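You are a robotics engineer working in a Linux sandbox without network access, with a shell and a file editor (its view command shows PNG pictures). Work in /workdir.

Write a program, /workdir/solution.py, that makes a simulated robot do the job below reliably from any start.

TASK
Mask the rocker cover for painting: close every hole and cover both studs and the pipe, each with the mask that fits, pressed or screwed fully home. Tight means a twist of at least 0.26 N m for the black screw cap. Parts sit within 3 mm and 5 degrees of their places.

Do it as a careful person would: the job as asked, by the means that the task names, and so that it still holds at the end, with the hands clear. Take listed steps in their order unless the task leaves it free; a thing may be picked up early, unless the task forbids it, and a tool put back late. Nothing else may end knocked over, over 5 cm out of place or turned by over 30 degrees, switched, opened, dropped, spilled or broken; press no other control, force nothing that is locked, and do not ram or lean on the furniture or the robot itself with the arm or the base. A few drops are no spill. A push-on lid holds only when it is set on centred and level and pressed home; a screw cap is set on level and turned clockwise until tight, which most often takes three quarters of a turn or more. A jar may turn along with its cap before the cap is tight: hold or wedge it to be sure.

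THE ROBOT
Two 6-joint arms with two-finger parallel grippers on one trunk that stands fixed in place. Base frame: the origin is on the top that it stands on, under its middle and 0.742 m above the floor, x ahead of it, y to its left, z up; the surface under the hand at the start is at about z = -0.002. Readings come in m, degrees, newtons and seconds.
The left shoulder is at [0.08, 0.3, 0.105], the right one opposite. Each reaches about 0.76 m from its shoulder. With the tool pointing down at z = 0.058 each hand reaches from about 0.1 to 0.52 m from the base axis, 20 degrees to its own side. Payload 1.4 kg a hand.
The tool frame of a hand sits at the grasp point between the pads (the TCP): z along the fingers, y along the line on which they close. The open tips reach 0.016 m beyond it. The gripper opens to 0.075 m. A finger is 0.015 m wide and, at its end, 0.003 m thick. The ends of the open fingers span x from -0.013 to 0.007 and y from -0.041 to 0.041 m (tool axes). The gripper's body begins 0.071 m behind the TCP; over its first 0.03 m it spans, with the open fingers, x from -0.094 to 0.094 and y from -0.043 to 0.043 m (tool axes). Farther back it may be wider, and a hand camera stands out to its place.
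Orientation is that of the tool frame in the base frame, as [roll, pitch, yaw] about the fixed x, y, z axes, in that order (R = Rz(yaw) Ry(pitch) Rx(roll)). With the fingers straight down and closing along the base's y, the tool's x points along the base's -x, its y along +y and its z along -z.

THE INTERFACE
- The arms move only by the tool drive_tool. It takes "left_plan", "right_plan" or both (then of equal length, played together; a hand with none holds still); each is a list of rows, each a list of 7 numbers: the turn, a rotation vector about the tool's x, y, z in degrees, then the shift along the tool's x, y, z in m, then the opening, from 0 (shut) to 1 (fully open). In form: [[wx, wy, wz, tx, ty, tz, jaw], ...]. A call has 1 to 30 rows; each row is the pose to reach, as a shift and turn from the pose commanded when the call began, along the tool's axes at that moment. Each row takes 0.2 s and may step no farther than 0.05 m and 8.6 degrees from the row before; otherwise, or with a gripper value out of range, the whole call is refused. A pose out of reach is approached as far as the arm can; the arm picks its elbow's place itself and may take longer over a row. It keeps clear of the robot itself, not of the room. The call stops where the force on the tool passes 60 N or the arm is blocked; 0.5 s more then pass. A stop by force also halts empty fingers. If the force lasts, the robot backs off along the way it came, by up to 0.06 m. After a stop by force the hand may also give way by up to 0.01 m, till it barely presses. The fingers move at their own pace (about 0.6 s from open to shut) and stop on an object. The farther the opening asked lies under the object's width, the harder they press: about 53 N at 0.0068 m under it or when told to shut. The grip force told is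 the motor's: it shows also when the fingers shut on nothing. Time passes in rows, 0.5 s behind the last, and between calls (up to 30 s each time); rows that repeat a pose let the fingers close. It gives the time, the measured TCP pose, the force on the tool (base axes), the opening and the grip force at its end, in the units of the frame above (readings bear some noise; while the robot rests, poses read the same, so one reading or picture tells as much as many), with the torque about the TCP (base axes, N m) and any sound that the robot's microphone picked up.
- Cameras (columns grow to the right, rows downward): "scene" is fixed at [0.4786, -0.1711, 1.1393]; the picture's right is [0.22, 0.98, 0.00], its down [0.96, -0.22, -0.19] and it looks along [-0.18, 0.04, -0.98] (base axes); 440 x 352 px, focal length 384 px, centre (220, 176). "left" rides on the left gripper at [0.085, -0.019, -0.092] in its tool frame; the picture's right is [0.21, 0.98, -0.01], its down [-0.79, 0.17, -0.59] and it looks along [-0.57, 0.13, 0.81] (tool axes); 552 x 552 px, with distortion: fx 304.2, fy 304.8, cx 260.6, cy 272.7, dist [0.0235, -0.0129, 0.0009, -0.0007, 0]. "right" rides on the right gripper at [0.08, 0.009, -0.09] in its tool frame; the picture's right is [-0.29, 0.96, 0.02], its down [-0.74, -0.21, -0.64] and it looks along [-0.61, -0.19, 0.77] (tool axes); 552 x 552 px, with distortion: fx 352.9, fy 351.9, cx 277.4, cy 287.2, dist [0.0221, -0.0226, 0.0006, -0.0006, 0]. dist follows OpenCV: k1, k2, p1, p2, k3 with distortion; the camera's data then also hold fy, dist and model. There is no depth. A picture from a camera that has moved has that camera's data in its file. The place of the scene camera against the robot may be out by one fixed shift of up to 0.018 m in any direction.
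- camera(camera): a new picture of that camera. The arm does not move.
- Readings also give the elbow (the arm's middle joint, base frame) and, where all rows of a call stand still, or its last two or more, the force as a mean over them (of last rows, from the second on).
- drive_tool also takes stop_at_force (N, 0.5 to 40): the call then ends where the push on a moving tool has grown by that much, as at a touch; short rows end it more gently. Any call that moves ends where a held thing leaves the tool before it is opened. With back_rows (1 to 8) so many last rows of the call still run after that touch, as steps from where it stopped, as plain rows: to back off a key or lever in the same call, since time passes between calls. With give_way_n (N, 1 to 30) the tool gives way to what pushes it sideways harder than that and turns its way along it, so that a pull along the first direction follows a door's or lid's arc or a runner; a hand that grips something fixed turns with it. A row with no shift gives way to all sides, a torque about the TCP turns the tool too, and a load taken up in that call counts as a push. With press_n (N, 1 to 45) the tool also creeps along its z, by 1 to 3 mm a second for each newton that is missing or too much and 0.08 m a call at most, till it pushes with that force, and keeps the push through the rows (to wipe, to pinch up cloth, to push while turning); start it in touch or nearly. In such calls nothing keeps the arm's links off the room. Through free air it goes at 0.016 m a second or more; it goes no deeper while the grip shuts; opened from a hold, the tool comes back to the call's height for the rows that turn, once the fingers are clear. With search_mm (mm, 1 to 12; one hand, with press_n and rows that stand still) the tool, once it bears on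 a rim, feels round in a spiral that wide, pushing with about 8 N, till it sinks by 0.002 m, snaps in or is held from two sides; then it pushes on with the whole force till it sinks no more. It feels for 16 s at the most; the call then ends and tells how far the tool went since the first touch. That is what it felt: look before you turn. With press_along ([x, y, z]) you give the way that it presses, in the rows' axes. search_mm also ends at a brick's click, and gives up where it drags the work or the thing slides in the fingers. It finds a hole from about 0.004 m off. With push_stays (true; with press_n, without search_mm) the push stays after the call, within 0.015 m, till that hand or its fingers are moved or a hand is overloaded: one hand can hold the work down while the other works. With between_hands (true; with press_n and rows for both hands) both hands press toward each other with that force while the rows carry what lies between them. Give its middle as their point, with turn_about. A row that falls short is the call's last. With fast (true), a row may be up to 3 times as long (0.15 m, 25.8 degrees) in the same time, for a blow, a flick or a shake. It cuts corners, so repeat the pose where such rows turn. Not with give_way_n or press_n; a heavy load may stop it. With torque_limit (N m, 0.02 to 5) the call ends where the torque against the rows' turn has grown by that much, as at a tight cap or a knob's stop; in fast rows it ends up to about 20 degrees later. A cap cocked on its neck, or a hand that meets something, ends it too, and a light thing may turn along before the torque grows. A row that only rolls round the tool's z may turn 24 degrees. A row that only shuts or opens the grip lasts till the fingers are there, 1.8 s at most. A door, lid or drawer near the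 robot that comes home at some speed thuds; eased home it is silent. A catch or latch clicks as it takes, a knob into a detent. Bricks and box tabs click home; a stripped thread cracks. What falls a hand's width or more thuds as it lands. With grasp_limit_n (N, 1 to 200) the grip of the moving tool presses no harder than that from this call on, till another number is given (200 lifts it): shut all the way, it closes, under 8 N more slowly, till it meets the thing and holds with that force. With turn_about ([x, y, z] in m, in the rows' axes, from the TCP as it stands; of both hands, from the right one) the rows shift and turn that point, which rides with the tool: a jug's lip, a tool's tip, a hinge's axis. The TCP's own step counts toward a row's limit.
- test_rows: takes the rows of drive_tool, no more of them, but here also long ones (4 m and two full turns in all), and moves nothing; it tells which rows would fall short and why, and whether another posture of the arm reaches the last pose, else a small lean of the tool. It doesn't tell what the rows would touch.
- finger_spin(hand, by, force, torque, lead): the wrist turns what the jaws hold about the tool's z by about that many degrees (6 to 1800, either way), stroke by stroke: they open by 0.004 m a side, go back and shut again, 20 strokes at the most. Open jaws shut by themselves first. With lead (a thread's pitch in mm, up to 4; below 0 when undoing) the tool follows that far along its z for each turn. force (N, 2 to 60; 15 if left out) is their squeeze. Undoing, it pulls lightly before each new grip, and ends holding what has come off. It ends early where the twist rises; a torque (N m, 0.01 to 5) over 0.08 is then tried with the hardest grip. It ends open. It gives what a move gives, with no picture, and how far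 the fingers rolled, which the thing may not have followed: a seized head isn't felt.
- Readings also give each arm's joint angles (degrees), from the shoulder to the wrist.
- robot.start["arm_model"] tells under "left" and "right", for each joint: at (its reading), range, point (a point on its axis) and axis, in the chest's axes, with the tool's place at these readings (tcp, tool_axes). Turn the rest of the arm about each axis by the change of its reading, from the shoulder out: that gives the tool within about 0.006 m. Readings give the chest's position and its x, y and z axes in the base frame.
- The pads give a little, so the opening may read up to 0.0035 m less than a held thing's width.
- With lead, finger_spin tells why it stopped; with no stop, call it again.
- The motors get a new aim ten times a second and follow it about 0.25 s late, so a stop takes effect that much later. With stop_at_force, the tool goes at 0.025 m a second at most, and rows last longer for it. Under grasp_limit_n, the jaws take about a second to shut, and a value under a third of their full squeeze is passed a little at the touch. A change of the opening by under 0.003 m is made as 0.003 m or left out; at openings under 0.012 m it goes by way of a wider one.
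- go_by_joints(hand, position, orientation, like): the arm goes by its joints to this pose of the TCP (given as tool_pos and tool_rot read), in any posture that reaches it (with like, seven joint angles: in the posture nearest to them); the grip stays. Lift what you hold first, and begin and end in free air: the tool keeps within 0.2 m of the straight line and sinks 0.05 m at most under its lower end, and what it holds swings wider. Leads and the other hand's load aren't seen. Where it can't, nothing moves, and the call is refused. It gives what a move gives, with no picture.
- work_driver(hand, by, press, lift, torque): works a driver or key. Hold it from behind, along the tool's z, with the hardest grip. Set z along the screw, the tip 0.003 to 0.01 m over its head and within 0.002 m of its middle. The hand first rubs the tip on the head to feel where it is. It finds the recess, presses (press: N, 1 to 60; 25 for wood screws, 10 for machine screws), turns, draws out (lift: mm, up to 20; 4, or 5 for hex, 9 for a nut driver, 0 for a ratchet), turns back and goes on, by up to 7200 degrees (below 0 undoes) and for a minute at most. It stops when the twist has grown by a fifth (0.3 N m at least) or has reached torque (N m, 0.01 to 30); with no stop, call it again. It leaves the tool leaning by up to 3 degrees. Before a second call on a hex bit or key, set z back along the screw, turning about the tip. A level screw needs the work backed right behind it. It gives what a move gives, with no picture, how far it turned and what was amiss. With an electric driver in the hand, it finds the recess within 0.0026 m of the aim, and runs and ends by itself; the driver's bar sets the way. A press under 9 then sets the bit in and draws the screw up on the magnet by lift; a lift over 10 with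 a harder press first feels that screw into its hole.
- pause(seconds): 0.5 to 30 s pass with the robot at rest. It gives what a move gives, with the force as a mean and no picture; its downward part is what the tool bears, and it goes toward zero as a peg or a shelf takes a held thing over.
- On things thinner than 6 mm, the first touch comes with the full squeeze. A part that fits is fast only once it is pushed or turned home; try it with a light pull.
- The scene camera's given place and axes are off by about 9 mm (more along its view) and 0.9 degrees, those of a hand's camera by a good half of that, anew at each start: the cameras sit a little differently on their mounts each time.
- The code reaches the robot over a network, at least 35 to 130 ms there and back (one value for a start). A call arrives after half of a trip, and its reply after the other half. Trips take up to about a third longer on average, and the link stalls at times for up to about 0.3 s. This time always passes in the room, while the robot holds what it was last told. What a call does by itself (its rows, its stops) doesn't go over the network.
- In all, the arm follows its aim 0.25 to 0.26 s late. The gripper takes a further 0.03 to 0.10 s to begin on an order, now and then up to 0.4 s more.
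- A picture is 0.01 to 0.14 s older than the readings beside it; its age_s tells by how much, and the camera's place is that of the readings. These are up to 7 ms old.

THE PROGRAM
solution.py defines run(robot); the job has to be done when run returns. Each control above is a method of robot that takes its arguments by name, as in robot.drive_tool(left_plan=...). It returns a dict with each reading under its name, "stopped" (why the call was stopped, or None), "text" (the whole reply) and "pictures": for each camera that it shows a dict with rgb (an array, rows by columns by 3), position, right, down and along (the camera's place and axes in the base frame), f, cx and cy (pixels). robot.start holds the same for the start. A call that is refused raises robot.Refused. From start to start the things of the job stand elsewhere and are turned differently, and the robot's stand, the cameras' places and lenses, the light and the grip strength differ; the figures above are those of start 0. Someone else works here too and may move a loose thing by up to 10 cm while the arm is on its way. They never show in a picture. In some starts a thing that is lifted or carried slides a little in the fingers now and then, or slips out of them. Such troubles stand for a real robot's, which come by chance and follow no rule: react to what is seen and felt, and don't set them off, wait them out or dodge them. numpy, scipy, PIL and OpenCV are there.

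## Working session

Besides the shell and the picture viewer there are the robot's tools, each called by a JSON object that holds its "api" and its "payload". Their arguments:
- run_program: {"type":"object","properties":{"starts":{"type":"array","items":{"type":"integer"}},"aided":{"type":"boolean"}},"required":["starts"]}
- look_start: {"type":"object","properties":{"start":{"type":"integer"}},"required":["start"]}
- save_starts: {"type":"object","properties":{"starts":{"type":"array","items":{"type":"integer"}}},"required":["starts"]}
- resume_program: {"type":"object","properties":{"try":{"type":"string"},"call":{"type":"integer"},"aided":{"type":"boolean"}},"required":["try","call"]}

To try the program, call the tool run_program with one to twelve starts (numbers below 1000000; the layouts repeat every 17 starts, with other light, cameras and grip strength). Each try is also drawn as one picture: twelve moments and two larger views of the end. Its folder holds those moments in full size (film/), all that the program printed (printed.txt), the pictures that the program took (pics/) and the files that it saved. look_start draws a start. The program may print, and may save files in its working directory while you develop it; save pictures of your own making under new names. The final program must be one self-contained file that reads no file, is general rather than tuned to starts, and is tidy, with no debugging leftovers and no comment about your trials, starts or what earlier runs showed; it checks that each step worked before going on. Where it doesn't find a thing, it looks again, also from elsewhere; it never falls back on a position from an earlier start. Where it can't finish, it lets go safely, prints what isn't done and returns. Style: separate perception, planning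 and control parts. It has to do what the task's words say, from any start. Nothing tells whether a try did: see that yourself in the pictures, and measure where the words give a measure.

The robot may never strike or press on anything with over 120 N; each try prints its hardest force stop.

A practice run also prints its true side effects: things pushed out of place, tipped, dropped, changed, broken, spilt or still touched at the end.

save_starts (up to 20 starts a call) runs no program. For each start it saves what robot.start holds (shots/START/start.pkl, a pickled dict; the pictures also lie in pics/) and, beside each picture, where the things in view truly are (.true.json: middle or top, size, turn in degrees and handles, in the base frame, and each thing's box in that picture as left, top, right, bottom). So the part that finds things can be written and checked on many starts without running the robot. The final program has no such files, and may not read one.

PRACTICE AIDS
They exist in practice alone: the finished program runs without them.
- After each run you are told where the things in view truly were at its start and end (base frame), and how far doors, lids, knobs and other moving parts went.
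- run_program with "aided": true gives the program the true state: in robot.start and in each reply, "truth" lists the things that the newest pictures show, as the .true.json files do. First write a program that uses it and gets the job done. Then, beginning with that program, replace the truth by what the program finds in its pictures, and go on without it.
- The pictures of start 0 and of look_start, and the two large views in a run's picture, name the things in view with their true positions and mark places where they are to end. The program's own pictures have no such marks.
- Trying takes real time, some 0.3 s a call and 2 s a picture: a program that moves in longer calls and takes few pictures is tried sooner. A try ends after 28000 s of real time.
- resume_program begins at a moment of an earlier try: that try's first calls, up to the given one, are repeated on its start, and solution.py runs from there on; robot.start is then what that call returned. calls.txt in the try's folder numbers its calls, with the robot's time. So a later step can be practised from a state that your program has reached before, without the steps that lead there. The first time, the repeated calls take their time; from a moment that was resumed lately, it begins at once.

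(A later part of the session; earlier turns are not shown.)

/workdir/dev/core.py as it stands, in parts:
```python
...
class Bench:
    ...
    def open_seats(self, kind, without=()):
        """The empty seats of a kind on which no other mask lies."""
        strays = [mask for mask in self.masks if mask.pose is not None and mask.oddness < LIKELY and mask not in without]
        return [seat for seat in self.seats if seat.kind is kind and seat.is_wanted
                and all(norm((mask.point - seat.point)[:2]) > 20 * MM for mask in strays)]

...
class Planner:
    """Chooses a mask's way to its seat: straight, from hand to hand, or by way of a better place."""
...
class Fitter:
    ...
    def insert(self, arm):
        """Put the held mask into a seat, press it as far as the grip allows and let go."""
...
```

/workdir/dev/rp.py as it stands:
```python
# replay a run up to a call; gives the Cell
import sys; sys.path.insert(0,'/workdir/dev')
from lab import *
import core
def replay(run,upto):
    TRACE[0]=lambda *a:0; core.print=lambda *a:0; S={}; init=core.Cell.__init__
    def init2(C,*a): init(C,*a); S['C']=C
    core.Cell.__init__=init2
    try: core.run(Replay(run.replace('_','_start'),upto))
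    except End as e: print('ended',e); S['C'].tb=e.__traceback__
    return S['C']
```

```bash
cd /workdir && cat src/25_masks.py
```

```text
# ======================================================================================
# Perception: the masks
# ======================================================================================

def colour_values(view):
    """Redness, yellowness and brightness of each pixel; shade hardly changes the first two."""
    logs = np.log(cv2.GaussianBlur(view.rgb.astype(np.float32), (0, 0), 0.8) + 25)
    return np.dstack([logs[..., 0] - logs[..., 1], logs[..., 1] - logs[..., 2], logs[..., 1]])


def tint(values, colour, grey):
    """How far colours lie inside (positive) or outside those of a mask; `grey` is the cover's."""
    red, yellow, light = np.moveaxis(values, -1, 0)
    if colour == "yellow":
        return np.minimum(yellow - 0.5 * red - 0.4, 4 * (0.35 - np.abs(red - 0.13)))
    if colour == "warm":
        return red - 0.42
    if colour == "green":
        return np.minimum(0.2 * yellow - red - 0.13, 2 * yellow - 0.1)
    if colour == "blue":
        return np.minimum(-red - yellow - 0.4, -3 * yellow - 0.3)
    warmth = red + yellow - float(grey[0] + grey[1])
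    return np.minimum(0.25 - 2 * np.abs(warmth + 0.03), float(grey[2]) - light - 0.3)


def disc(diameter):
    return cv2.getStructuringElement(cv2.MORPH_ELLIPSE, (int(diameter) | 1,) * 2)


def main_blob(marked, weights, gap):
    """The group of marked pixels that weighs most; parts less than `gap` apart belong together."""
    marked = cv2.morphologyEx(marked.astype(np.uint8), cv2.MORPH_OPEN, np.ones((3, 3)))
    labels = cv2.connectedComponents(cv2.dilate(marked, disc(gap)))[1] * marked
    return labels == 1 + np.bincount(labels.ravel(), weights.ravel(), 2)[1:].argmax()


def ramp(values, middle, width):
    return np.clip(0.5 + (values - middle) / width, 0, 1)


class Shape:
    """Convex solids as a camera sees them. The `unsure` ones may be hidden in a hole."""

    def __init__(self, solids, unsure=(), lines=()):
        self.solids, self.unsure = list(solids), list(unsure)
        self.planes, segments = [], [np.stack([line, np.roll(line, 1, 0)], 1) for line in lines]
        for solid in self.solids:
            hull = ConvexHull(solid)
            normals = hull.equations[:, :3]
            self.planes.append(np.unique(hull.equations.round(6), axis=0))
            is_sharp = angle_between(normals[:, None], normals[hull.neighbors]) > 25 * DEG
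            face, corner = np.nonzero(is_sharp & (hull.neighbors > np.arange(len(normals))[:, None]))
            segments.append(solid[hull.simplices[face[:, None], (corner[:, None] + [1, 2]) % 3]])
        self.creases = np.vstack(segments)

    def is_visible(self, points, eye):
        visible = np.ones(len(points), bool)
        for planes in self.planes:
            outside, slope = points @ planes[:, :3].T + planes[:, 3] + 0.1 * MM, (eye - points) @ planes[:, :3].T
            crossing = -outside / (slope + 1e-12)
            visible &= np.where(slope < 0, crossing, 0).max(1) > np.where(slope < 0, 1, crossing).min(1)
        return visible

    def edges(self, view, pose):
        """Points on the visible edges, their pixels and normals, and which are on the outline."""
        hulls, segments = [], []
        for solid in self.solids + self.unsure:
            pixels = view.project(apply(pose, solid))
            order = cv2.convexHull(pixels.astype(np.float32), returnPoints=False)[:, 0]
            hulls.append((pixels[order], unit(pixels[np.roll(order, -1)] - pixels[order])[:, ::-1] * [1, -1]))
            segments.append(solid[np.c_[order, np.roll(order, -1)]])
        segments[len(self.solids):] = [self.creases]
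        owners = np.repeat([*range(len(self.solids)), -1], [len(group) for group in segments])
        segments = np.vstack(segments)
        spans = np.diff(view.project(apply(pose, segments)), axis=1)[:, 0]
        run = np.r_[0, np.cumsum(norm(spans) + 1e-6)]
        places = np.arange(0, run[-1] - 0.1, max(EDGE_STEP, run[-1] / 1500))
        index, share = np.divmod(np.interp(places, run, np.arange(len(run))), 1)
        index = index.astype(int)
        points = segments[index, 0] + share[:, None] * (segments[index, 1] - segments[index, 0])
        pixels, normals, owners = view.project(apply(pose, points)), unit(spans[index])[:, ::-1] * [1, -1], owners[index]
        beyond = np.array([((pixels[:, None] - corners) * sides).sum(2).max(1) for corners, sides in hulls])
        is_own = owners == np.arange(len(hulls))[:, None]
        is_outer = (is_own | (beyond > 1)).all(0) & (owners >= 0)
        is_inner = (beyond < -1).any(0) & (is_own | (np.abs(beyond) > 0.5)).all(0)
        is_inner[is_inner] = self.is_visible(points[is_inner], apply(inverse(pose), view.eye[None]))
        return [values[is_outer | is_inner] for values in (points, pixels, normals, is_outer)]


class Patch:
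    """What one view shows of a mask that lies within `reach` of a point.

    Its likeness is 1 where the mask's colour shows, and 0.5 where shade or sheen may hide it."""

    def __init__(self, view, kind, point, reach):
        self.view, self.slack = view, view.slack
        self.pixel_size = norm(point - view.eye) / view.focal[0]
        self.colours = cv2.GaussianBlur(np.sqrt(view.rgb + np.float32(10)), (0, 0), 0.7)
        shown, away, values = view.hidden == 0, view.distances_from(point), colour_values(view)
        near, weights = shown & (away < 1.2 * kind.radius + reach), np.exp(-(away / (kind.radius + reach)) ** 2)
        strength = tint(values, kind.colour, view.grey)
        core = np.argsort(np.where(near, -strength * weights, np.inf), axis=None)[:1 + int(0.2 * kind.area / self.pixel_size ** 2)]
        if kind.colour != "black":
            hue = unit(np.median(values.reshape(-1, 3)[core, :2], 0))
            strength -= 1.5 * np.maximum(np.abs(values[..., :2] @ [-hue[1], hue[0]]) - 0.15, 0) * (strength > 0) * np.minimum(2 * strength, 1)
            strength = np.maximum(strength, float(tint(np.zeros(3), kind.colour, view.grey)) - 0.15)
        outer = np.median(strength[near]) if near.any() else 0.0
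        contrast = strength.ravel()[core].mean() - outer
        least = 0.0 if kind.colour == "yellow" else -0.3 * (outer + contrast)
        level = max(outer + (0.3 if kind.colour == "warm" else 0.45) * contrast, least)
        self.blob = main_blob(near & (strength > level), weights, 4.5 * MM / self.pixel_size)
        for _ in range(3):
            gap = cv2.distanceTransform((~self.blob).astype(np.uint8), cv2.DIST_L2, 3)
            around = shown & (gap > 3) & (gap < 12) & (strength < level)
            if around.any():
                outer = np.percentile(strength[around], 70)
                contrast = np.percentile(strength[self.blob], 80) - outer
                level = outer + min(0.4 * contrast, 0.6 * (np.median(strength[self.blob]) - outer))
                self.blob = main_blob(near & (strength > level), weights, 4.5 * MM / self.pixel_size)
        contrast = max(contrast, 0.05)
        is_faint = ramp(strength, max(outer + 0.15 * contrast, min(level, 0.0)), 0.15 * contrast)
        is_dark = 1 - ramp(self.colours.max(2), 7.0, 1.0)
        self.likeness = np.maximum(ramp(strength, level, 0.5 * contrast), 0.5 * np.maximum(is_faint, is_dark)).astype(np.float32)
        self.pixels = np.argwhere(self.blob)[:, ::-1].astype(float)

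    def profiles(self, pixels, normals, reach):
        """Steps along the normals, and at each the change of colour and the fall in likeness."""
        steps = np.arange(-reach - 2, reach + 2.1, 0.5)
        lines = pixels[:, None] + normals[:, None] * steps[:, None]
        colours, likeness = sample(self.colours, lines), np.clip(sample(self.likeness, lines), 0, 1)
        shown = self.view.shows(lines)
        counts = shown[:, :-8] & shown[:, 8:] & (np.maximum(likeness[:, :-8], likeness[:, 8:]) > 0.25)
        return steps[4:-4], norm(colours[:, 5:-3] - colours[:, 3:-5]) * counts, (likeness[:, :-8] - likeness[:, 8:]) * counts

    def crossings(self, pixels, normals, is_outer, reach):
        """Where the mask's edges cross these normals, and how sure each crossing is."""
        steps, change, fall = self.profiles(pixels, normals, reach)
        outer = np.clip(fall / 0.45, 0, 1) ** 2 * (1 - 0.5 * (steps / reach) ** 2)
        inner = (np.abs(fall) < 0.7) * np.exp(-0.5 * (steps / min(reach / 2, 2.5)) ** 2)
        merit = change * np.where(is_outer[:, None], outer, inner)
        best = np.arange(len(merit)), merit.argmax(1)
        peak = change * (np.abs(steps - steps[best[1], None]) <= 1)
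        places = np.where(is_outer, peak_places(merit), peak_places(peak))
        sharpness = ramp(change[best] - np.percentile(change, 30, axis=1), 0.3, 0.4) * inner[best]
        sureness = np.where(is_outer, np.clip(2 * fall[best] - 0.4, 0, 1), 0.7 * sharpness * (reach < 7))
        return pixels + normals * (steps[0] + 0.5 * places)[:, None], sureness * self.view.shows(pixels)

    def drawn(self, solids, pose, offset):
        canvas = np.zeros_like(self.view.hidden)
        for solid in solids:
            corners = np.clip(self.view.project(apply(pose, solid)) + offset, -5000, 5000)
            cv2.fillConvexPoly(canvas, cv2.convexHull((8 * corners).round().astype(np.int32)), 1, shift=3)
        return (canvas > 0) & (self.view.hidden == 0)

    def allow_sheen(self, face, pose):
        """Count a flat face as one that may show pale."""
        self.likeness = np.maximum(self.likeness, np.float32(0.5) * self.drawn([face], pose, 0.0))

    def agreement(self, shape, pose, offset):
        """How well the shape at this pose overlaps with what is seen, and how well its edges show."""
        drawn = self.drawn(shape.solids, pose, offset)
        missed = self.blob & ~drawn & ~self.drawn(shape.unsure, pose, offset)
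        likeness = self.likeness[drawn]
        overlap = min(np.sum(likeness > 0.3), 2.5 * np.sum(likeness > 0.6)) / max(np.sum(drawn | missed), 1)
        _, pixels, normals, _ = shape.edges(self.view, pose)
        if not len(pixels):
            return 0.0, 0.0
        steps, change, _ = self.profiles(pixels + offset, normals, 3)
        peak = change[:, np.abs(steps) <= 1].max(1)
        support = (peak - change.min(1)) / (change.max(1) + 0.25) - 0.35
        return overlap, np.sum(support * self.view.shows(pixels + offset)) * EDGE_STEP / np.sqrt(len(self.pixels) + 100)


@dataclass
class Fit:
    pose: np.ndarray
    overlap: float
    merit: float


def fit_pose(shape, patches, pose, prior):
    """Fit the shape's edges to the patches. `prior` gives further residuals for a batch of poses.

    Each view may be out sideways by its slack, and its outline may lie a little in or out."""
    centre = shift(*np.vstack(shape.solids).mean(0))
    offsets, stride = np.zeros((len(patches), 3)), pose_spread(4, 15)
    for reach in (12, 10, 8, 6, 4, 3, 3, 3):
        pairs = []
        for patch, offset in zip(patches, offsets):
            points, pixels, normals, is_outer = shape.edges(patch.view, pose)
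            if len(points) < 5:
                return Fit(pose, 0.0, 0.0)
            pairs.append((points, normals, is_outer, *patch.crossings(pixels + offset[:2], normals, is_outer, reach)))

        def moved(batch):
            return pose @ centre @ to_pose(batch[..., :6] * stride) @ inverse(centre)

        def residuals(batch):
            poses, shifted = moved(batch), offsets + batch[:, 6:].reshape(len(batch), -1, 3)
            parts = [batch[:, :6], prior(poses)]
            for n, (patch, (points, normals, is_outer, edges, sureness)) in enumerate(zip(patches, pairs)):
                misses = ((patch.view.project(apply(poses, points)) + shifted[:, n, None, :2] - edges) * normals).sum(2)
                misses += shifted[:, n, 2:] * is_outer
                parts.append(misses * sureness / EDGE_NOISE / np.sqrt(1 + (3 * misses[0] / reach) ** 2))
                parts.append(shifted[:, n] * patch.pixel_size / [patch.slack, patch.slack, EDGE_BIAS])
            return np.hstack(parts)

        step = minimise(residuals, np.zeros(6 + offsets.size), 2)
        pose, offsets = moved(step), offsets + step[6:].reshape(-1, 3)
    overlap, support = np.mean([patch.agreement(shape, pose, offset[:2]) for patch, offset in zip(patches, offsets)], 0)
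    return Fit(pose, overlap, overlap + EDGE_WEIGHT * support)


EDGE_STEP = 2.0
EDGE_WEIGHT = 0.15
EDGE_NOISE = 1.5
EDGE_BIAS = 0.25 * MM


def attitudes(is_round):
    step = 8 if is_round else 15
    tilts = [(azimuth, tilt) for tilt in np.linspace(0, np.pi, 1 + 180 // step)
             for azimuth in np.linspace(0, 2 * np.pi, 1 + int(359 / step * np.sin(tilt)), endpoint=False)]
    azimuth, tilt = np.transpose(tilts)[..., None]
    spins = np.arange(0, 360, 360 if is_round else 20) * DEG
    return (turn("z", azimuth) @ turn("y", tilt) @ turn("z", spins - azimuth)).reshape(-1, 4, 4)


def likely_poses(shape, is_round, turns, patches, floor, count=6):
    """Unlike poses on a floor, among these turns, in which the shape's outline suits the patches best."""
    ring, misfit = circle(1, 16), np.zeros(len(turns))
    heights = floor - (turns[:, 2, :3] @ np.vstack(shape.solids).T).min(1)
    for patch in patches:
        contour = np.vstack(cv2.findContours(patch.blob.astype(np.uint8), cv2.RETR_EXTERNAL, cv2.CHAIN_APPROX_NONE)[0])
        rays = patch.view.rays(contour[:, 0].astype(float))
        sight = unit(rays.mean(0))
        axes = np.linalg.svd(sight[None])[2][1:]
        distance = (floor + 12 * MM - patch.view.eye[2]) / min(sight[2], -0.1)
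        seen = (rays @ axes.T @ ring.T * distance + patch.pixel_size / 2).astype(np.float32)
        directions = (ring @ axes @ turns[:, :3, :3]).astype(np.float32)
        extents = np.array([(directions @ solid.T.astype(np.float32)).max(2) for solid in shape.solids])
        offsets = (seen.max(0) - extents.max(0)) @ ring * 2 / len(ring)
        extents += offsets @ ring.T
        gaps = (seen[::1 + len(seen) // 40] - extents[:, :, None]).max(3).min(0)
        misfit += np.minimum(np.abs(gaps), 2.5 * MM).mean(1) + np.abs(seen.max(0) - extents.max(0)).mean(1)
    lines = sight * distance + offsets @ axes
    poses = shift(*(patch.view.eye + lines * ((heights - patch.view.eye[2]) / lines[:, 2])[:, None]).T) @ turns
    chosen = [poses[np.argmin(misfit - turns[:, 2, 2])]]
    for _ in range(count - 1):
        alike = angle_between(turns[:, :3, 2], chosen[-1][:3, 2]) < 20 * DEG
        misfit[alike & (is_round | (angle_between(turns[:, :3, 0], chosen[-1][:3, 0]) < 45 * DEG))] = np.inf
        chosen.append(poses[misfit.argmin()])
    return chosen


def shape_of(kind, is_sunk=False, squash=np.eye(4)):
    """A mask's shape: a plug may be sunk in a hole, and a cap is hollow and may be squashed."""
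    if kind.plug:
        return Shape(kind.head, kind.plug) if is_sunk else Shape(kind.solids)
    bore = np.c_[circle(BORE * kind.width / 2, 24), np.zeros(24)]
    return Shape([apply(squash, solid) for solid in kind.head], lines=[apply(squash, bore)])


BORE = 0.63


def end_merit(kind, patch, pose):
    """Whether the end of a cap that faces the camera is hollow or flat as it should be."""
    facing = unit(patch.view.eye - (pose @ shift(*kind.middle))[:3, 3]) @ pose[:3, 2]
    if kind.plug or abs(facing) < 0.3:
        return 0.0
    rings = [np.c_[circle(share * kind.width, 16), np.full(16, kind.height * (facing > 0))] for share in (0.1, 0.38)]
    inner, outer = np.median(sample(patch.colours, patch.view.project(apply(pose, np.array(rings)))).max(2), 1)
    return -np.sign(facing) * np.clip(0.95 - inner / outer, -0.03, 0.2)


def fit_resting(kind, patches, floor, is_sunk=False):
    """Fit a mask that rests on a surface at this height, or with its head on the rim of a hole in it."""
    shape, patch = shape_of(kind, is_sunk), patches[-1]
    points = np.vstack(shape.solids)
    centre = shift(z=(points[:, 2].min() + kind.height) / 2)

    def fit_from(pose):
        fit = fit_pose(shape, patches, pose, lambda poses: (apply(poses, points)[..., 2:].min(1) - floor) / (2.5 * MM))
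        fit.merit += sum(end_merit(kind, each, fit.pose) for each in patches) + 0.02 * (fit.pose[2, 2] > 0.8)
        fit.merit -= is_sunk * (0.05 + (fit.pose[2, 2] < 0.6))
        return fit

    turns = attitudes(kind.is_round)
    turns = turns[turns[:, 2, 2] > 0.6] if is_sunk else turns
    fits = [fit_from(pose) for pose in likely_poses(shape, kind.is_round, turns, patches, floor, 4 if is_sunk else 6)]
    for flip, is_mirrored in () if is_sunk else ((0, True), (np.pi, False), (np.pi, True)):
        pose = best_of(fits).pose @ centre @ turn("x", flip)
        if is_mirrored:
            sight = unit(pose[:3, 3] - patch.view.eye)
            pose[:3, :3] = (np.eye(3) - 2 * np.outer(sight, sight)) @ pose[:3, :3] * [1, -1, 1]
        fits.append(fit_from(pose @ inverse(centre)))
    if kind.is_keyed:
        fits.append(fit_from(best_of(fits).pose @ turn("z", np.pi)))
    trace("merits", np.array([(100 * fit.merit, np.arccos(fit.pose[2, 2]) / DEG) for fit in fits]).astype(int)) if VERBOSE else 0  # DEV
    return best_of(fits)


def resting_fits(kind, patches, floor):
    """A fit for each way to rest at this floor: on it, in a hole, or with its collar in a wide hole."""
    yield fit_resting(kind, patches, floor)
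    if kind.plug and floor > 15 * MM:
        yield fit_resting(kind, patches, floor, True)
        if kind.width < 2 * BOARD_HOLES[0, 3]:
            yield fit_resting(kind, patches, floor - 12 * MM, True)


def best_of(fits):
    return max(fits, key=lambda fit: fit.merit)


def near_to(expected, frame, spread):
    """Prior that keeps a pose near the expected one; `spread` is in the axes of `frame`."""
    return lambda poses: to_twist(inverse(frame) @ poses @ inverse(expected) @ frame) / spread


def held_shape(kind, held, opening, is_sunk=False):
    share = min((opening + 1.5 * MM) / kind.width, 1)
    return shape_of(kind, is_sunk, inverse(held) @ np.diag([1, share, 1, 1]) @ held)


def fit_held(kind, view, tool, held, opening, is_pushed=False):
    """Fit a mask that was last known to sit at `held` in the tool frame.

    It seldom turns in the fingers, so a fit that has it turned must be clearly the better.
    A plug is gripped too hard for a push to turn it."""
    shape, pad, expected = held_shape(kind, held, opening, is_pushed), tool @ shift(*PAD_MIDDLE), tool @ held
    patch = Patch(view, kind, apply(expected, kind.middle[None])[0], 6 * MM)
    patch.allow_sheen(kind.points[kind.points[:, 2] == kind.height], expected)
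    fits = [fit_pose(shape, [patch], expected, near_to(expected, pad, PUSHED if is_pushed else GRIPPED))]
    angles = np.array([0, -18, 18, -36, 36, -60, 60]) * DEG
    for angle in angles[:0 if is_pushed and kind.plug else 3 if fits[0].merit > 1.25 else None]:
        slipped = turned_about(expected, pad[:3, 3], pad[:3, 1] * angle)
        fits.append(fit_pose(shape, [patch], slipped, near_to(slipped, pad, SLIPPED)))
        fits[-1].merit -= 0.05 + 0.2 * angle_between(fits[-1].pose[:3, 2], expected[:3, 2])
    fit = best_of(fits)
    trace("merits", np.array([(100 * fit.merit, np.arccos(fit.pose[2, 2]) / DEG) for fit in fits]).astype(int)) if VERBOSE else 0  # DEV
    trace("held", kind, shape, fit, [patch], near_to(expected, pad, pose_spread(1, 1))(fit.pose))  # DEV
    return fit


# How far a mask may have moved in the fingers, along and about the tool's axes.
GRIPPED = pose_spread(1, 1) * [1.2, 0.7, 1.2, 2, 2.5, 2]
PUSHED = pose_spread(1, 1) * [0.4, 0.4, 4, 1, 1.5, 1]
SLIPPED = pose_spread(1, 1) * [4, 0.7, 4, 2, 6, 2]


def fit_seated(kind, view, home):
    """Fit a mask that sits in its seat, whether it is down or not."""
    shape = shape_of(kind, True)
    patch = Patch(view, kind, apply(home, np.vstack(kind.head)).mean(0) + 4 * MM * UP, 8 * MM)
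    mouth, spread = home @ shift(z=kind.depth), pose_spread(1, 1) * [0.3, 0.3, 8, 4, 4, 3]
    starts = [shift(z=share * kind.depth) @ home for share in (0.0, 0.5)]
    fit = best_of([fit_pose(shape, [patch], start, near_to(home, mouth, spread)) for start in starts])
    if fit.overlap < 0.9 and not kind.is_screwed:
        for axis in circle(25 * DEG, 6):
            cocked = turned_about(starts[1], mouth[:3, 3], np.r_[axis, 0])
            other = fit_pose(shape, [patch], cocked, near_to(cocked, mouth, 2 * spread))
            fit = best_of([fit, replace(other, merit=other.merit - 0.08)])
    trace("seated", kind, shape, fit, [patch], (fit.pose - home)[:3, 3] / MM)  # DEV
    return fit


def nearest_alike(kind, pose, reference):
    """The pose that looks the same as this one and is turned least against the reference."""
    spins = [0] if kind.is_keyed else np.arange(0, 360, 1 if kind.is_round else 180)
    poses = pose @ turn("z", np.array(spins) * DEG)
    return poses[(poses[:, :3, :3] * reference[:3, :3]).sum((1, 2)).argmax()]
```

```bash
cd /workdir && cat src/27_bench.py
```

```text
# ======================================================================================
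# Perception: what is where on the bench
# ======================================================================================

@dataclass(eq=False)
class Seat:
    kind: Kind
    mouth: np.ndarray
    spin: float = 0.0
    is_taken: bool = False
    is_fast: bool = False
    seen: np.ndarray = None
    failures: int = 0

    @property
    def is_wanted(self):
        """Whether it is empty and not given up."""
        return not self.is_taken and self.failures < 8

    @property
    def height(self):
        """How far above home its mask stood when last seen."""
        return self.seen[2, 3] - self.home[2, 3]

    @property
    def tilt(self):
        return angle_between(self.seen[:3, 2], UP)

    @property
    def home(self):
        return self.mouth @ shift(z=-self.kind.depth) @ turn("z", self.spin)

    @property
    def point(self):
        return self.mouth[:3, 3]

    @property
    def head(self):
        """Middle of what shows of the mask when it is home."""
        return apply(self.home, np.vstack(self.kind.head)).mean(0)


@dataclass(eq=False)
class Mask:
    """A loose mask, or something of its colour."""
    kind: Kind
    point: np.ndarray
    floor: float
    doubt: float
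    oddness: float
    pose: np.ndarray = None
    patches: list = field(default_factory=list)
    failures: int = 0

    def set_pose(self, pose):
        self.pose, self.point, self.doubt = pose, (pose @ shift(*self.kind.middle))[:3, 3], 1 * MM

    @property
    def settled(self):
        """Its pose without the error in height that has it float or sink into its floor."""
        gaps = [self.floor - apply(self.pose, np.vstack(solids))[:, 2].min() for solids in (self.kind.solids, self.kind.head)]
        return shift(z=np.clip(min(gaps, key=abs), -4 * MM, 4 * MM)) @ self.pose

    @property
    def block(self):
        if self.pose is None:
            return column(self.point, 0.8 * self.kind.radius + self.doubt / 2, self.floor + self.kind.height)
        points = apply(self.pose, self.kind.points)
        return column(self.point, norm((points - self.point)[:, :2]).max(), points[:, 2].max())


# Bounds of the oddness of what may be a mask; below zero it is known to be there.
LIKELY, UNLIKELY = 1.0, 3.0


class Bench:
    """The cover with its seats, the boards and the loose masks."""

    CELL = 2.5 * MM
    GRID = np.stack(np.meshgrid(np.arange(-0.1, 0.78, CELL), np.arange(-0.85, 0.85, CELL), 12 * MM), -1)[:, :, 0]

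    def __init__(self, cover, scale, bases):
        self.cover, self.scale = cover, scale
        self.kinds = [kind.scaled(scale) for kind in KINDS]
        self.seats = [Seat(kind, self.on_cover(*mouth)) for kind, mouths in zip(self.kinds, SEATS) for mouth in mouths]
        self.stand = stand_blocks(bases)
        self.boards, self.masks = [], []

    def open_seats(self, kind, without=()):
        """The empty seats of a kind on which no other mask lies."""
        strays = [mask for mask in self.masks if mask.pose is not None and mask.oddness < LIKELY and mask not in without]
        return [seat for seat in self.seats if seat.kind is kind and seat.is_wanted
                and all(norm((mask.point - seat.point)[:2]) > 20 * MM for mask in strays)]

    def unseat(self, seat):
        """From now on, count the mask in this seat as a loose one."""
        seat.is_taken = seat.is_fast = False
        mask = Mask(seat.kind, seat.head, apply(seat.seen, np.vstack(seat.kind.head))[:, 2].min(), 0.0, -0.5)
        mask.set_pose(seat.seen)
        self.masks.append(mask)

    def on_cover(self, x=0, y=0, z=0):
        return self.cover @ shift(*np.array([x, y, z]) * MM * self.scale)

    def sized_block(self, pose, *sizes):
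        return block(pose, *np.array(sizes) * MM * self.scale)

    @property
    def surfaces(self):
        """Blocks on which a mask can rest."""
        return ([self.sized_block(self.cover, 221, 102, 7), self.sized_block(self.cover, 184, 78, 53, 15)]
                + [self.sized_block(pose, 76, 86, 22) for pose, _ in self.boards] + self.stand[:2])

    def blocks(self, without=()):
        """All obstacles but the arms and the given masks and seats."""
        blocks = self.surfaces + self.stand[2:] + [self.sized_block(self.cover, 197, 93, 16)]
        blocks += [self.sized_block(self.on_cover(x, y), 30, 18, 22) for x in (-176, 176) for y in (-83, 83)]
        for seat in self.seats:
            if seat not in without:
                radius = norm(seat.kind.points[:, :2]).max()
                top = seat.home[2, 3] + seat.kind.height + 2 * MM if seat.is_taken else seat.point[2]
                blocks.append(column(seat.point, radius + 1 * MM, top))
        return blocks + [mask.block for mask in self.masks if mask not in without and mask.oddness < LIKELY]

    def floor_under(self, point, margin=0.0):
        return top_under(self.surfaces, point, margin)

    def cover_grey(self, view):
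        """Colour values of the cover's top in this view, or None if too little of it shows."""
        spots = MM * self.scale * np.array(list(itertools.product(range(-165, 166, 10), range(-55, 56, 10), [52])))
        pixels = view.project(apply(self.cover, spots))
        pixels = pixels[view.shows(pixels)]
        return np.median(sample(colour_values(view), pixels[None])[0], 0) if len(pixels) > 12 else None

    def note_boards(self, view, rims):
        holes = BOARD_HOLES * self.scale
        beside = block_distances(self.surfaces[1:2], view.on_level(rims.mean(1), 55 * MM))[0][:, 0]
        rims, used = rims[beside > 10 * MM], set()
        for pose, pairing in match_pattern(view, rims, holes, 4 * MM, 0.06):
            found = set(pairing[pairing >= 0])
            if len(found) >= 3 and holes[pairing >= 0, 3].sum() > 24 * MM and not found & used:
                used |= found
                doubt = norm(pose[:3, 3] - view.eye) / len(found)
                same = [board for board in self.boards if norm((board[0] - pose)[:3, 3]) < 0.13]
                if all(doubt < other or norm((place - pose)[:3, 3]) > 20 * MM + 2 * view.doubt for place, other in same):
                    self.boards = [board for board in self.boards if norm((board[0] - pose)[:3, 3]) >= 0.13] + [(pose, doubt)]

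    def spots(self, view):
        """Each spot that stands out in a mask's colour: the colour, its cells, its contrast, and
        how much of its surround is hidden."""
        pixels = view.project(self.GRID)
        shown = view.shows(pixels) & (unit(view.eye - self.GRID)[..., 2] > 0.4)
        values = sample(colour_values(view), pixels)
        for colour in dict.fromkeys(kind.colour for kind in self.kinds if shown.any()):
            strength = tint(values, colour, view.grey)
            signal = (4.5 - values[..., 2]) / 2 if colour == "black" else strength
            levels = np.clip(128 + 80 * np.where(shown, signal, np.median(signal[shown])), 0, 255).astype(np.uint8)
            rise = cv2.subtract(levels, cv2.medianBlur(levels, 41)) * (cv2.dilate(strength, disc(11)) > 0)
            marked = (rise > np.maximum(0.4 * cv2.dilate(rise, disc(15)), 8)).astype(np.uint8)
            marked = cv2.morphologyEx(marked, cv2.MORPH_OPEN, disc(9) if colour == "black" else np.ones((2, 2)))
            _, labels, boxes, _ = cv2.connectedComponentsWithStats(marked)
            for label, (x, y, width, height, _) in list(enumerate(boxes))[1:]:
                box = np.s_[max(y - 5, 0):y + height + 5, max(x - 5, 0):x + width + 5]
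                spot = labels[box] == label
                ring = np.abs(cv2.distanceTransform((~spot).astype(np.uint8), cv2.DIST_L2, 3) - 3.5) < 1.5
                redness = np.median(values[box][spot, 0]) - view.grey[0]
                if shown[box][ring].any() and (colour != "yellow" or 0.04 < redness < 0.34):
                    contrast = np.percentile(signal[box][spot], 80) - np.percentile(signal[box][ring & shown[box]], 75)
                    yield colour, self.GRID[box][spot], contrast, 1 - shown[box][ring].mean()

    def lookalikes(self, colour):
        """Places where a hole or a fitting has this colour."""
        if colour == "black":
            patterns = [(self.cover, COVER_HOLES[:6])] + [(pose, BOARD_HOLES) for pose, _ in self.boards]
            return [hole for pose, holes in patterns for hole in apply(pose, holes[:, :3] * self.scale)]
        return [self.on_cover(*brass)[:3, 3] for brass in BRASS if colour == "yellow"]

    def sightings(self, view):
        """The loose masks that a view shows; a spot counts for the colour that is plainest in it."""
        taken = [seat.head for seat in self.seats if seat.is_taken]
        for colour, cells, contrast, hidden in sorted(self.spots(view), key=lambda spot: -len(spot[1]) * spot[2]):
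            middle, is_black = cells.mean(0), colour == "black"
            ray = unit(middle - view.eye)
            for floor in sorted({surface[6] for surface in self.surfaces} | {0.0}, reverse=True):
                point = view.eye + ray * (floor + 12 * MM - view.eye[2]) / ray[2]
                if self.floor_under(point, 3 * MM) >= floor:
                    break
            distance = norm(point - view.eye)
            shrink = distance / norm(middle - view.eye)
            area = len(cells) * -ray[2] * (shrink * self.CELL) ** 2 * (1.3 if is_black else 1.0)
            kind = min((kind for kind in self.kinds if kind.colour == colour), key=lambda kind: abs(np.log(area / kind.area)))
            extent = shrink * norm(np.cross(cells - middle, ray)).max() / kind.radius
            oddness = abs(np.log(area / kind.area)) + max(3 - 10 * contrast, 0) + 2 * max(extent - 1.15, 0) + 2 * hidden
            if is_black and not in_sight(self.surfaces[:2] + self.stand, view.eye[None], middle + 25 * MM * ray, 0.0)[0]:
                oddness += 1.2
            oddness += 1.5 * view.lines_up(point, self.lookalikes(colour))
            if oddness < UNLIKELY and not view.lines_up(point, taken):
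                taken.append(point)
                doubt = view.doubt + (0.006 * distance + 7 * MM * norm(ray[:2])) / -ray[2] + 20 * MM * hidden
                yield Mask(kind, point, floor, doubt, oddness)

    def note_masks(self, view):
        """Bring the list of loose masks up to date."""
        unseen = list(self.masks)
        for new in list(self.sightings(view)):
            alike = [mask for mask in unseen if mask.kind.colour == new.kind.colour]
            old = min(alike, key=lambda mask: norm(mask.point - new.point), default=None)
            if old is None or norm(old.point - new.point) > 12 * MM + old.doubt + new.doubt:
                self.masks.append(new)
                continue
            unseen.remove(old)
            if new.doubt < old.doubt:
                old.point, old.floor, old.doubt = new.point, new.floor, new.doubt
            if new.oddness < old.oddness and old.pose is None:
                old.kind, old.oddness = new.kind, new.oddness
        for mask in unseen:
            way = view.eye - mask.point
            ring = view.project(mask.point + np.c_[circle(12 * MM + mask.doubt, 8), np.zeros(8)])
            is_plain = norm(way) < 0.4 and unit(way)[2] > 0.6 and view.shows(ring).all()
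            if is_plain and mask.oddness >= 0 and in_sight(self.surfaces + self.stand, view.eye[None], mask.point, 5 * MM):
                self.masks.remove(mask)

    def refit(self, mask, view):
        """Fit a mask's kind and pose to this view and to the last one of it; returns the fit."""
        if mask not in self.masks:
            self.masks.append(mask)
        kinds = [kind for kind in self.kinds if kind.colour == mask.kind.colour]
        patch = Patch(view, max(kinds, key=lambda kind: kind.radius), mask.point, 10 * MM + mask.doubt)
        if len(patch.pixels) * patch.pixel_size ** 2 < 0.25 * min(kind.area for kind in kinds):
            return Fit(None, 0.0, 0.0)
        for earlier in mask.patches:
            earlier.slack = 1.5 * MM
        patch.slack = 0.2 * MM
        mask.patches = mask.patches[-1:] + [patch]
        fits = []
        floors = [mask.floor] + [self.floor_under(mask.point, margin) for margin in (-15 * MM, 15 * MM)]
        for floor in dict.fromkeys(floors + [0.0, BOARD_HOLES[0, 2] * self.scale]):
            if floor in floors or all(fit.overlap < 0.88 for fit, _, _ in fits):
                fits += [(fit, kind, floor) for kind in kinds for fit in resting_fits(kind, mask.patches, floor)]
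        for fit, kind, floor in fits:
            point = apply(fit.pose, kind.middle[None])[0]
            fit.merit += 0.1 * any(floor == self.floor_under(point, margin) for margin in (-6 * MM, 6 * MM))
        fit, mask.kind, mask.floor = max(fits, key=lambda entry: entry[0].merit)
        mask.set_pose(fit.pose)
        trace("examine", mask.kind, shape_of(mask.kind), fit, mask.patches, mask.floor / MM)  # DEV
        self.masks = [each for each in self.masks if each is mask or norm(each.point - mask.point) > 12 * MM + 0.5 * each.doubt]
        return fit
```

View /workdir/tmp/a.png

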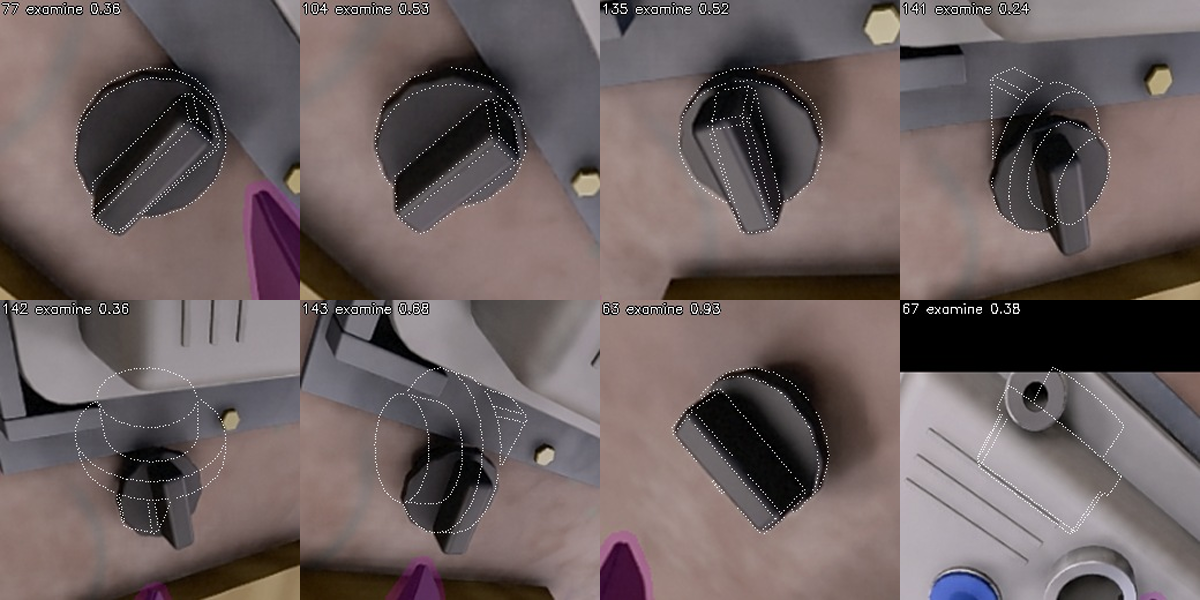

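```bash
cd /workdir && cp -r src tmp/src_026 && cp dev/core.py tmp/core_026.py && cat > tmp/q.py <<'E'
import sys; sys.path.insert(0,'/workdir/dev')
from rp import *
C=replay('026_13',419); B=C.bench; P=Planner(C); arm=C.arms[1]
for m in B.masks: print(m.kind.name,(m.point*1000).round(),round(m.oddness,2),round(m.doubt*1000),m.pose is not None)
s=[s for s in B.seats if s.kind.name[0]=='r'][0]; print(s.point, B.open_seats(s.kind)==[s], arm.barred)
E
time python3 tmp/q.py; sed -n 1,110p src/20_views.py
```

```text
ended (420, 'test_rows')
yellow bung [415. 212.  12.] 0.02 12 False
yellow bung [245.  78.  12.] 0.18 11 False
yellow bung [ 413. -615.   12.] 0.06 11 False
yellow bung [ 349. -592.   12.] 0.04 9 False
green stud cap [294. 162.  33.] 0.01 9 False
black screw cap [ 8.  5. 12.] 2.37 18 False
black screw cap [ 400. -345.   19.] 2.82 13 False
green stud cap [ 385. -478.   33.] 0.02 7 False
black screw cap [  60. -264.   32.] 2.77 27 False
yellow bung [268.  -3.  64.] 0.68 8 False
black screw cap [ 761. -402.   12.] 0.62 27 False
black screw cap [ 429. -432.   33.] 2.72 9 False
black screw cap [608.  40.  12.] 2.17 28 False
black screw cap [ 669. -192.   12.] 1.68 27 False
black screw cap [234. 186.  33.] 2.14 6 False
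black screw cap [193. 227.  12.] 1.07 7 False
yellow bung [270.  -9.  64.] 2.42 14 False
black screw cap [ 411. -388.   33.] 2.77 12 False
[ 0.27 -0.01  0.08] True []
# ======================================================================================
# Perception: pictures, holes and calibration
# ======================================================================================

def reported_pose(picture):
    u, _, v = np.linalg.svd(np.c_[picture["right"], picture["down"], picture["along"]])
    pose = shift(*picture["position"])
    pose[:3, :3] = u @ v
    return pose


def sample(image, pixels):
    """Image values at a grid of pixel positions."""
    return cv2.remap(image, pixels.astype(np.float32), None, cv2.INTER_CUBIC, borderMode=cv2.BORDER_REPLICATE)


class View:
    """A picture with its lens and its camera's pose in the world."""

    def __init__(self, picture):
        self.rgb = np.ascontiguousarray(picture["rgb"], np.uint8)
        self.size = np.array(self.rgb.shape[1::-1])
        self.focal = np.array([picture["f"], picture.get("fy", picture["f"])], float)
        self.centre = np.array([picture["cx"], picture["cy"]]) - 0.5
        self.distortion = np.array(picture.get("dist", np.zeros(5)), float)
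        self.pose = reported_pose(picture)
        self.hidden = np.zeros(self.rgb.shape[:2], np.uint8)
        self.slack, self.doubt = 1.5 * MM, 3 * MM
        self.grey = np.array([0.05, 0.05, 9.0])

    @property
    def eye(self):
        return self.pose[:3, 3]

    def to_pixels(self, local):
        """Pixels of points given in the camera's frame."""
        depth = np.maximum(local[..., 2], 1e-3)
        x, y = local[..., 0] / depth, local[..., 1] / depth
        k1, k2, p1, p2, k3 = self.distortion
        r = np.minimum(x * x + y * y, 2.0)
        gain = 1 + r * (k1 + r * (k2 + r * k3)) + 2 * np.clip(p1 * y + p2 * x, -0.01, 0.01)
        return np.stack([x * gain + p2 * r, y * gain + p1 * r], -1) * self.focal + self.centre

    def project(self, points):
        return self.to_pixels((points - self.eye) @ self.pose[:3, :3])

    def to_local(self, pixels):
        """Lines of sight in the camera's frame, with a depth of one."""
        flat = (pixels - self.centre) / self.focal
        if flat.size:
            flat = cv2.undistortPoints(flat.reshape(-1, 1, 2), np.eye(3), self.distortion).reshape(pixels.shape)
        return np.concatenate([flat, np.ones(pixels.shape[:-1] + (1,))], -1)

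    def rays(self, pixels):
        return unit(self.to_local(pixels)) @ self.pose[:3, :3].T

    def on_level(self, pixels, height):
        """Where the pixels' lines of sight pass a height."""
        rays = self.rays(pixels)
        return self.eye + rays * ((height - self.eye[2]) / np.minimum(rays[..., 2], -1e-3))[..., None]

    def distances_from(self, point):
        """For each pixel, how far its line of sight passes from a point."""
        grid = np.stack(np.meshgrid(*(np.linspace(1.5, size - 2.5, size // 4) for size in self.size)), -1)
        coarse = norm(self.eye + self.rays(grid) * norm(point - self.eye) - point)
        return cv2.resize(coarse.astype(np.float32), tuple(self.size.tolist()))

    def lines_up(self, point, places):
        """Whether one of the places lies about on the line of sight to a point."""
        return any(norm(np.cross(place - self.eye, unit(point - self.eye))) < 14 * MM for place in places)

    def hide(self, solids, border):
        """Mark the pixels behind these convex solids as telling nothing."""
        for solid in solids:
            hull = cv2.convexHull(np.clip(self.project(solid), -5000, 5000).round().astype(np.int32))
            cv2.fillConvexPoly(self.hidden, hull, 1)
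            cv2.polylines(self.hidden, [hull], True, 1, 2 * border + 1)

    def shows(self, pixels, border=2):
        inside = ((pixels >= border) & (pixels <= self.size - 1 - border)).all(-1)
        index = np.clip(pixels.round(), 0, self.size - 1).astype(int)
        return inside & (self.hidden[index[..., 1], index[..., 0]] == 0)


def ellipse_points(ellipse, count=32):
    """Points round an OpenCV ellipse and their outward normals."""
    centre, axes, angle = ellipse
    ring, rotation = circle(0.5, count), turn("z", angle * DEG)[:2, :2].T
    return ring * axes @ rotation + centre, unit(ring * axes[::-1] @ rotation)


def ellipse_misfit(ellipse, points):
    centre, axes, angle = ellipse
    local = (points - centre) @ turn("z", angle * DEG)[:2, :2] * 2 / axes
    return np.std((norm(local) - 1) * norm(local) / (norm(local * 2 / axes) + 1e-9))


def peak_places(values):
    """Place of each row's maximum, to a fraction of a step."""
    rows, best = np.arange(len(values)), np.clip(values.argmax(1), 1, values.shape[1] - 2)
    before, at, after = (values[rows, best + step] for step in (-1, 0, 1))
    return best + 0.5 * np.clip((before - after) / np.minimum(before - 2 * at + after, -1e-6), -2, 2)


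def trace_rim(grey, ellipse):
    """Quality, ellipse and rim pixels of the dark hole near an ellipse; None if there is none."""
    steps = np.arange(-3, 3.1, 0.5)
    for _ in range(2):
        points, normals = ellipse_points(ellipse)
        profiles = sample(grey, points[:, None] + normals[:, None] * steps[:, None])
real	0m37.407s
user	0m35.935s
sys	0m1.127s
```

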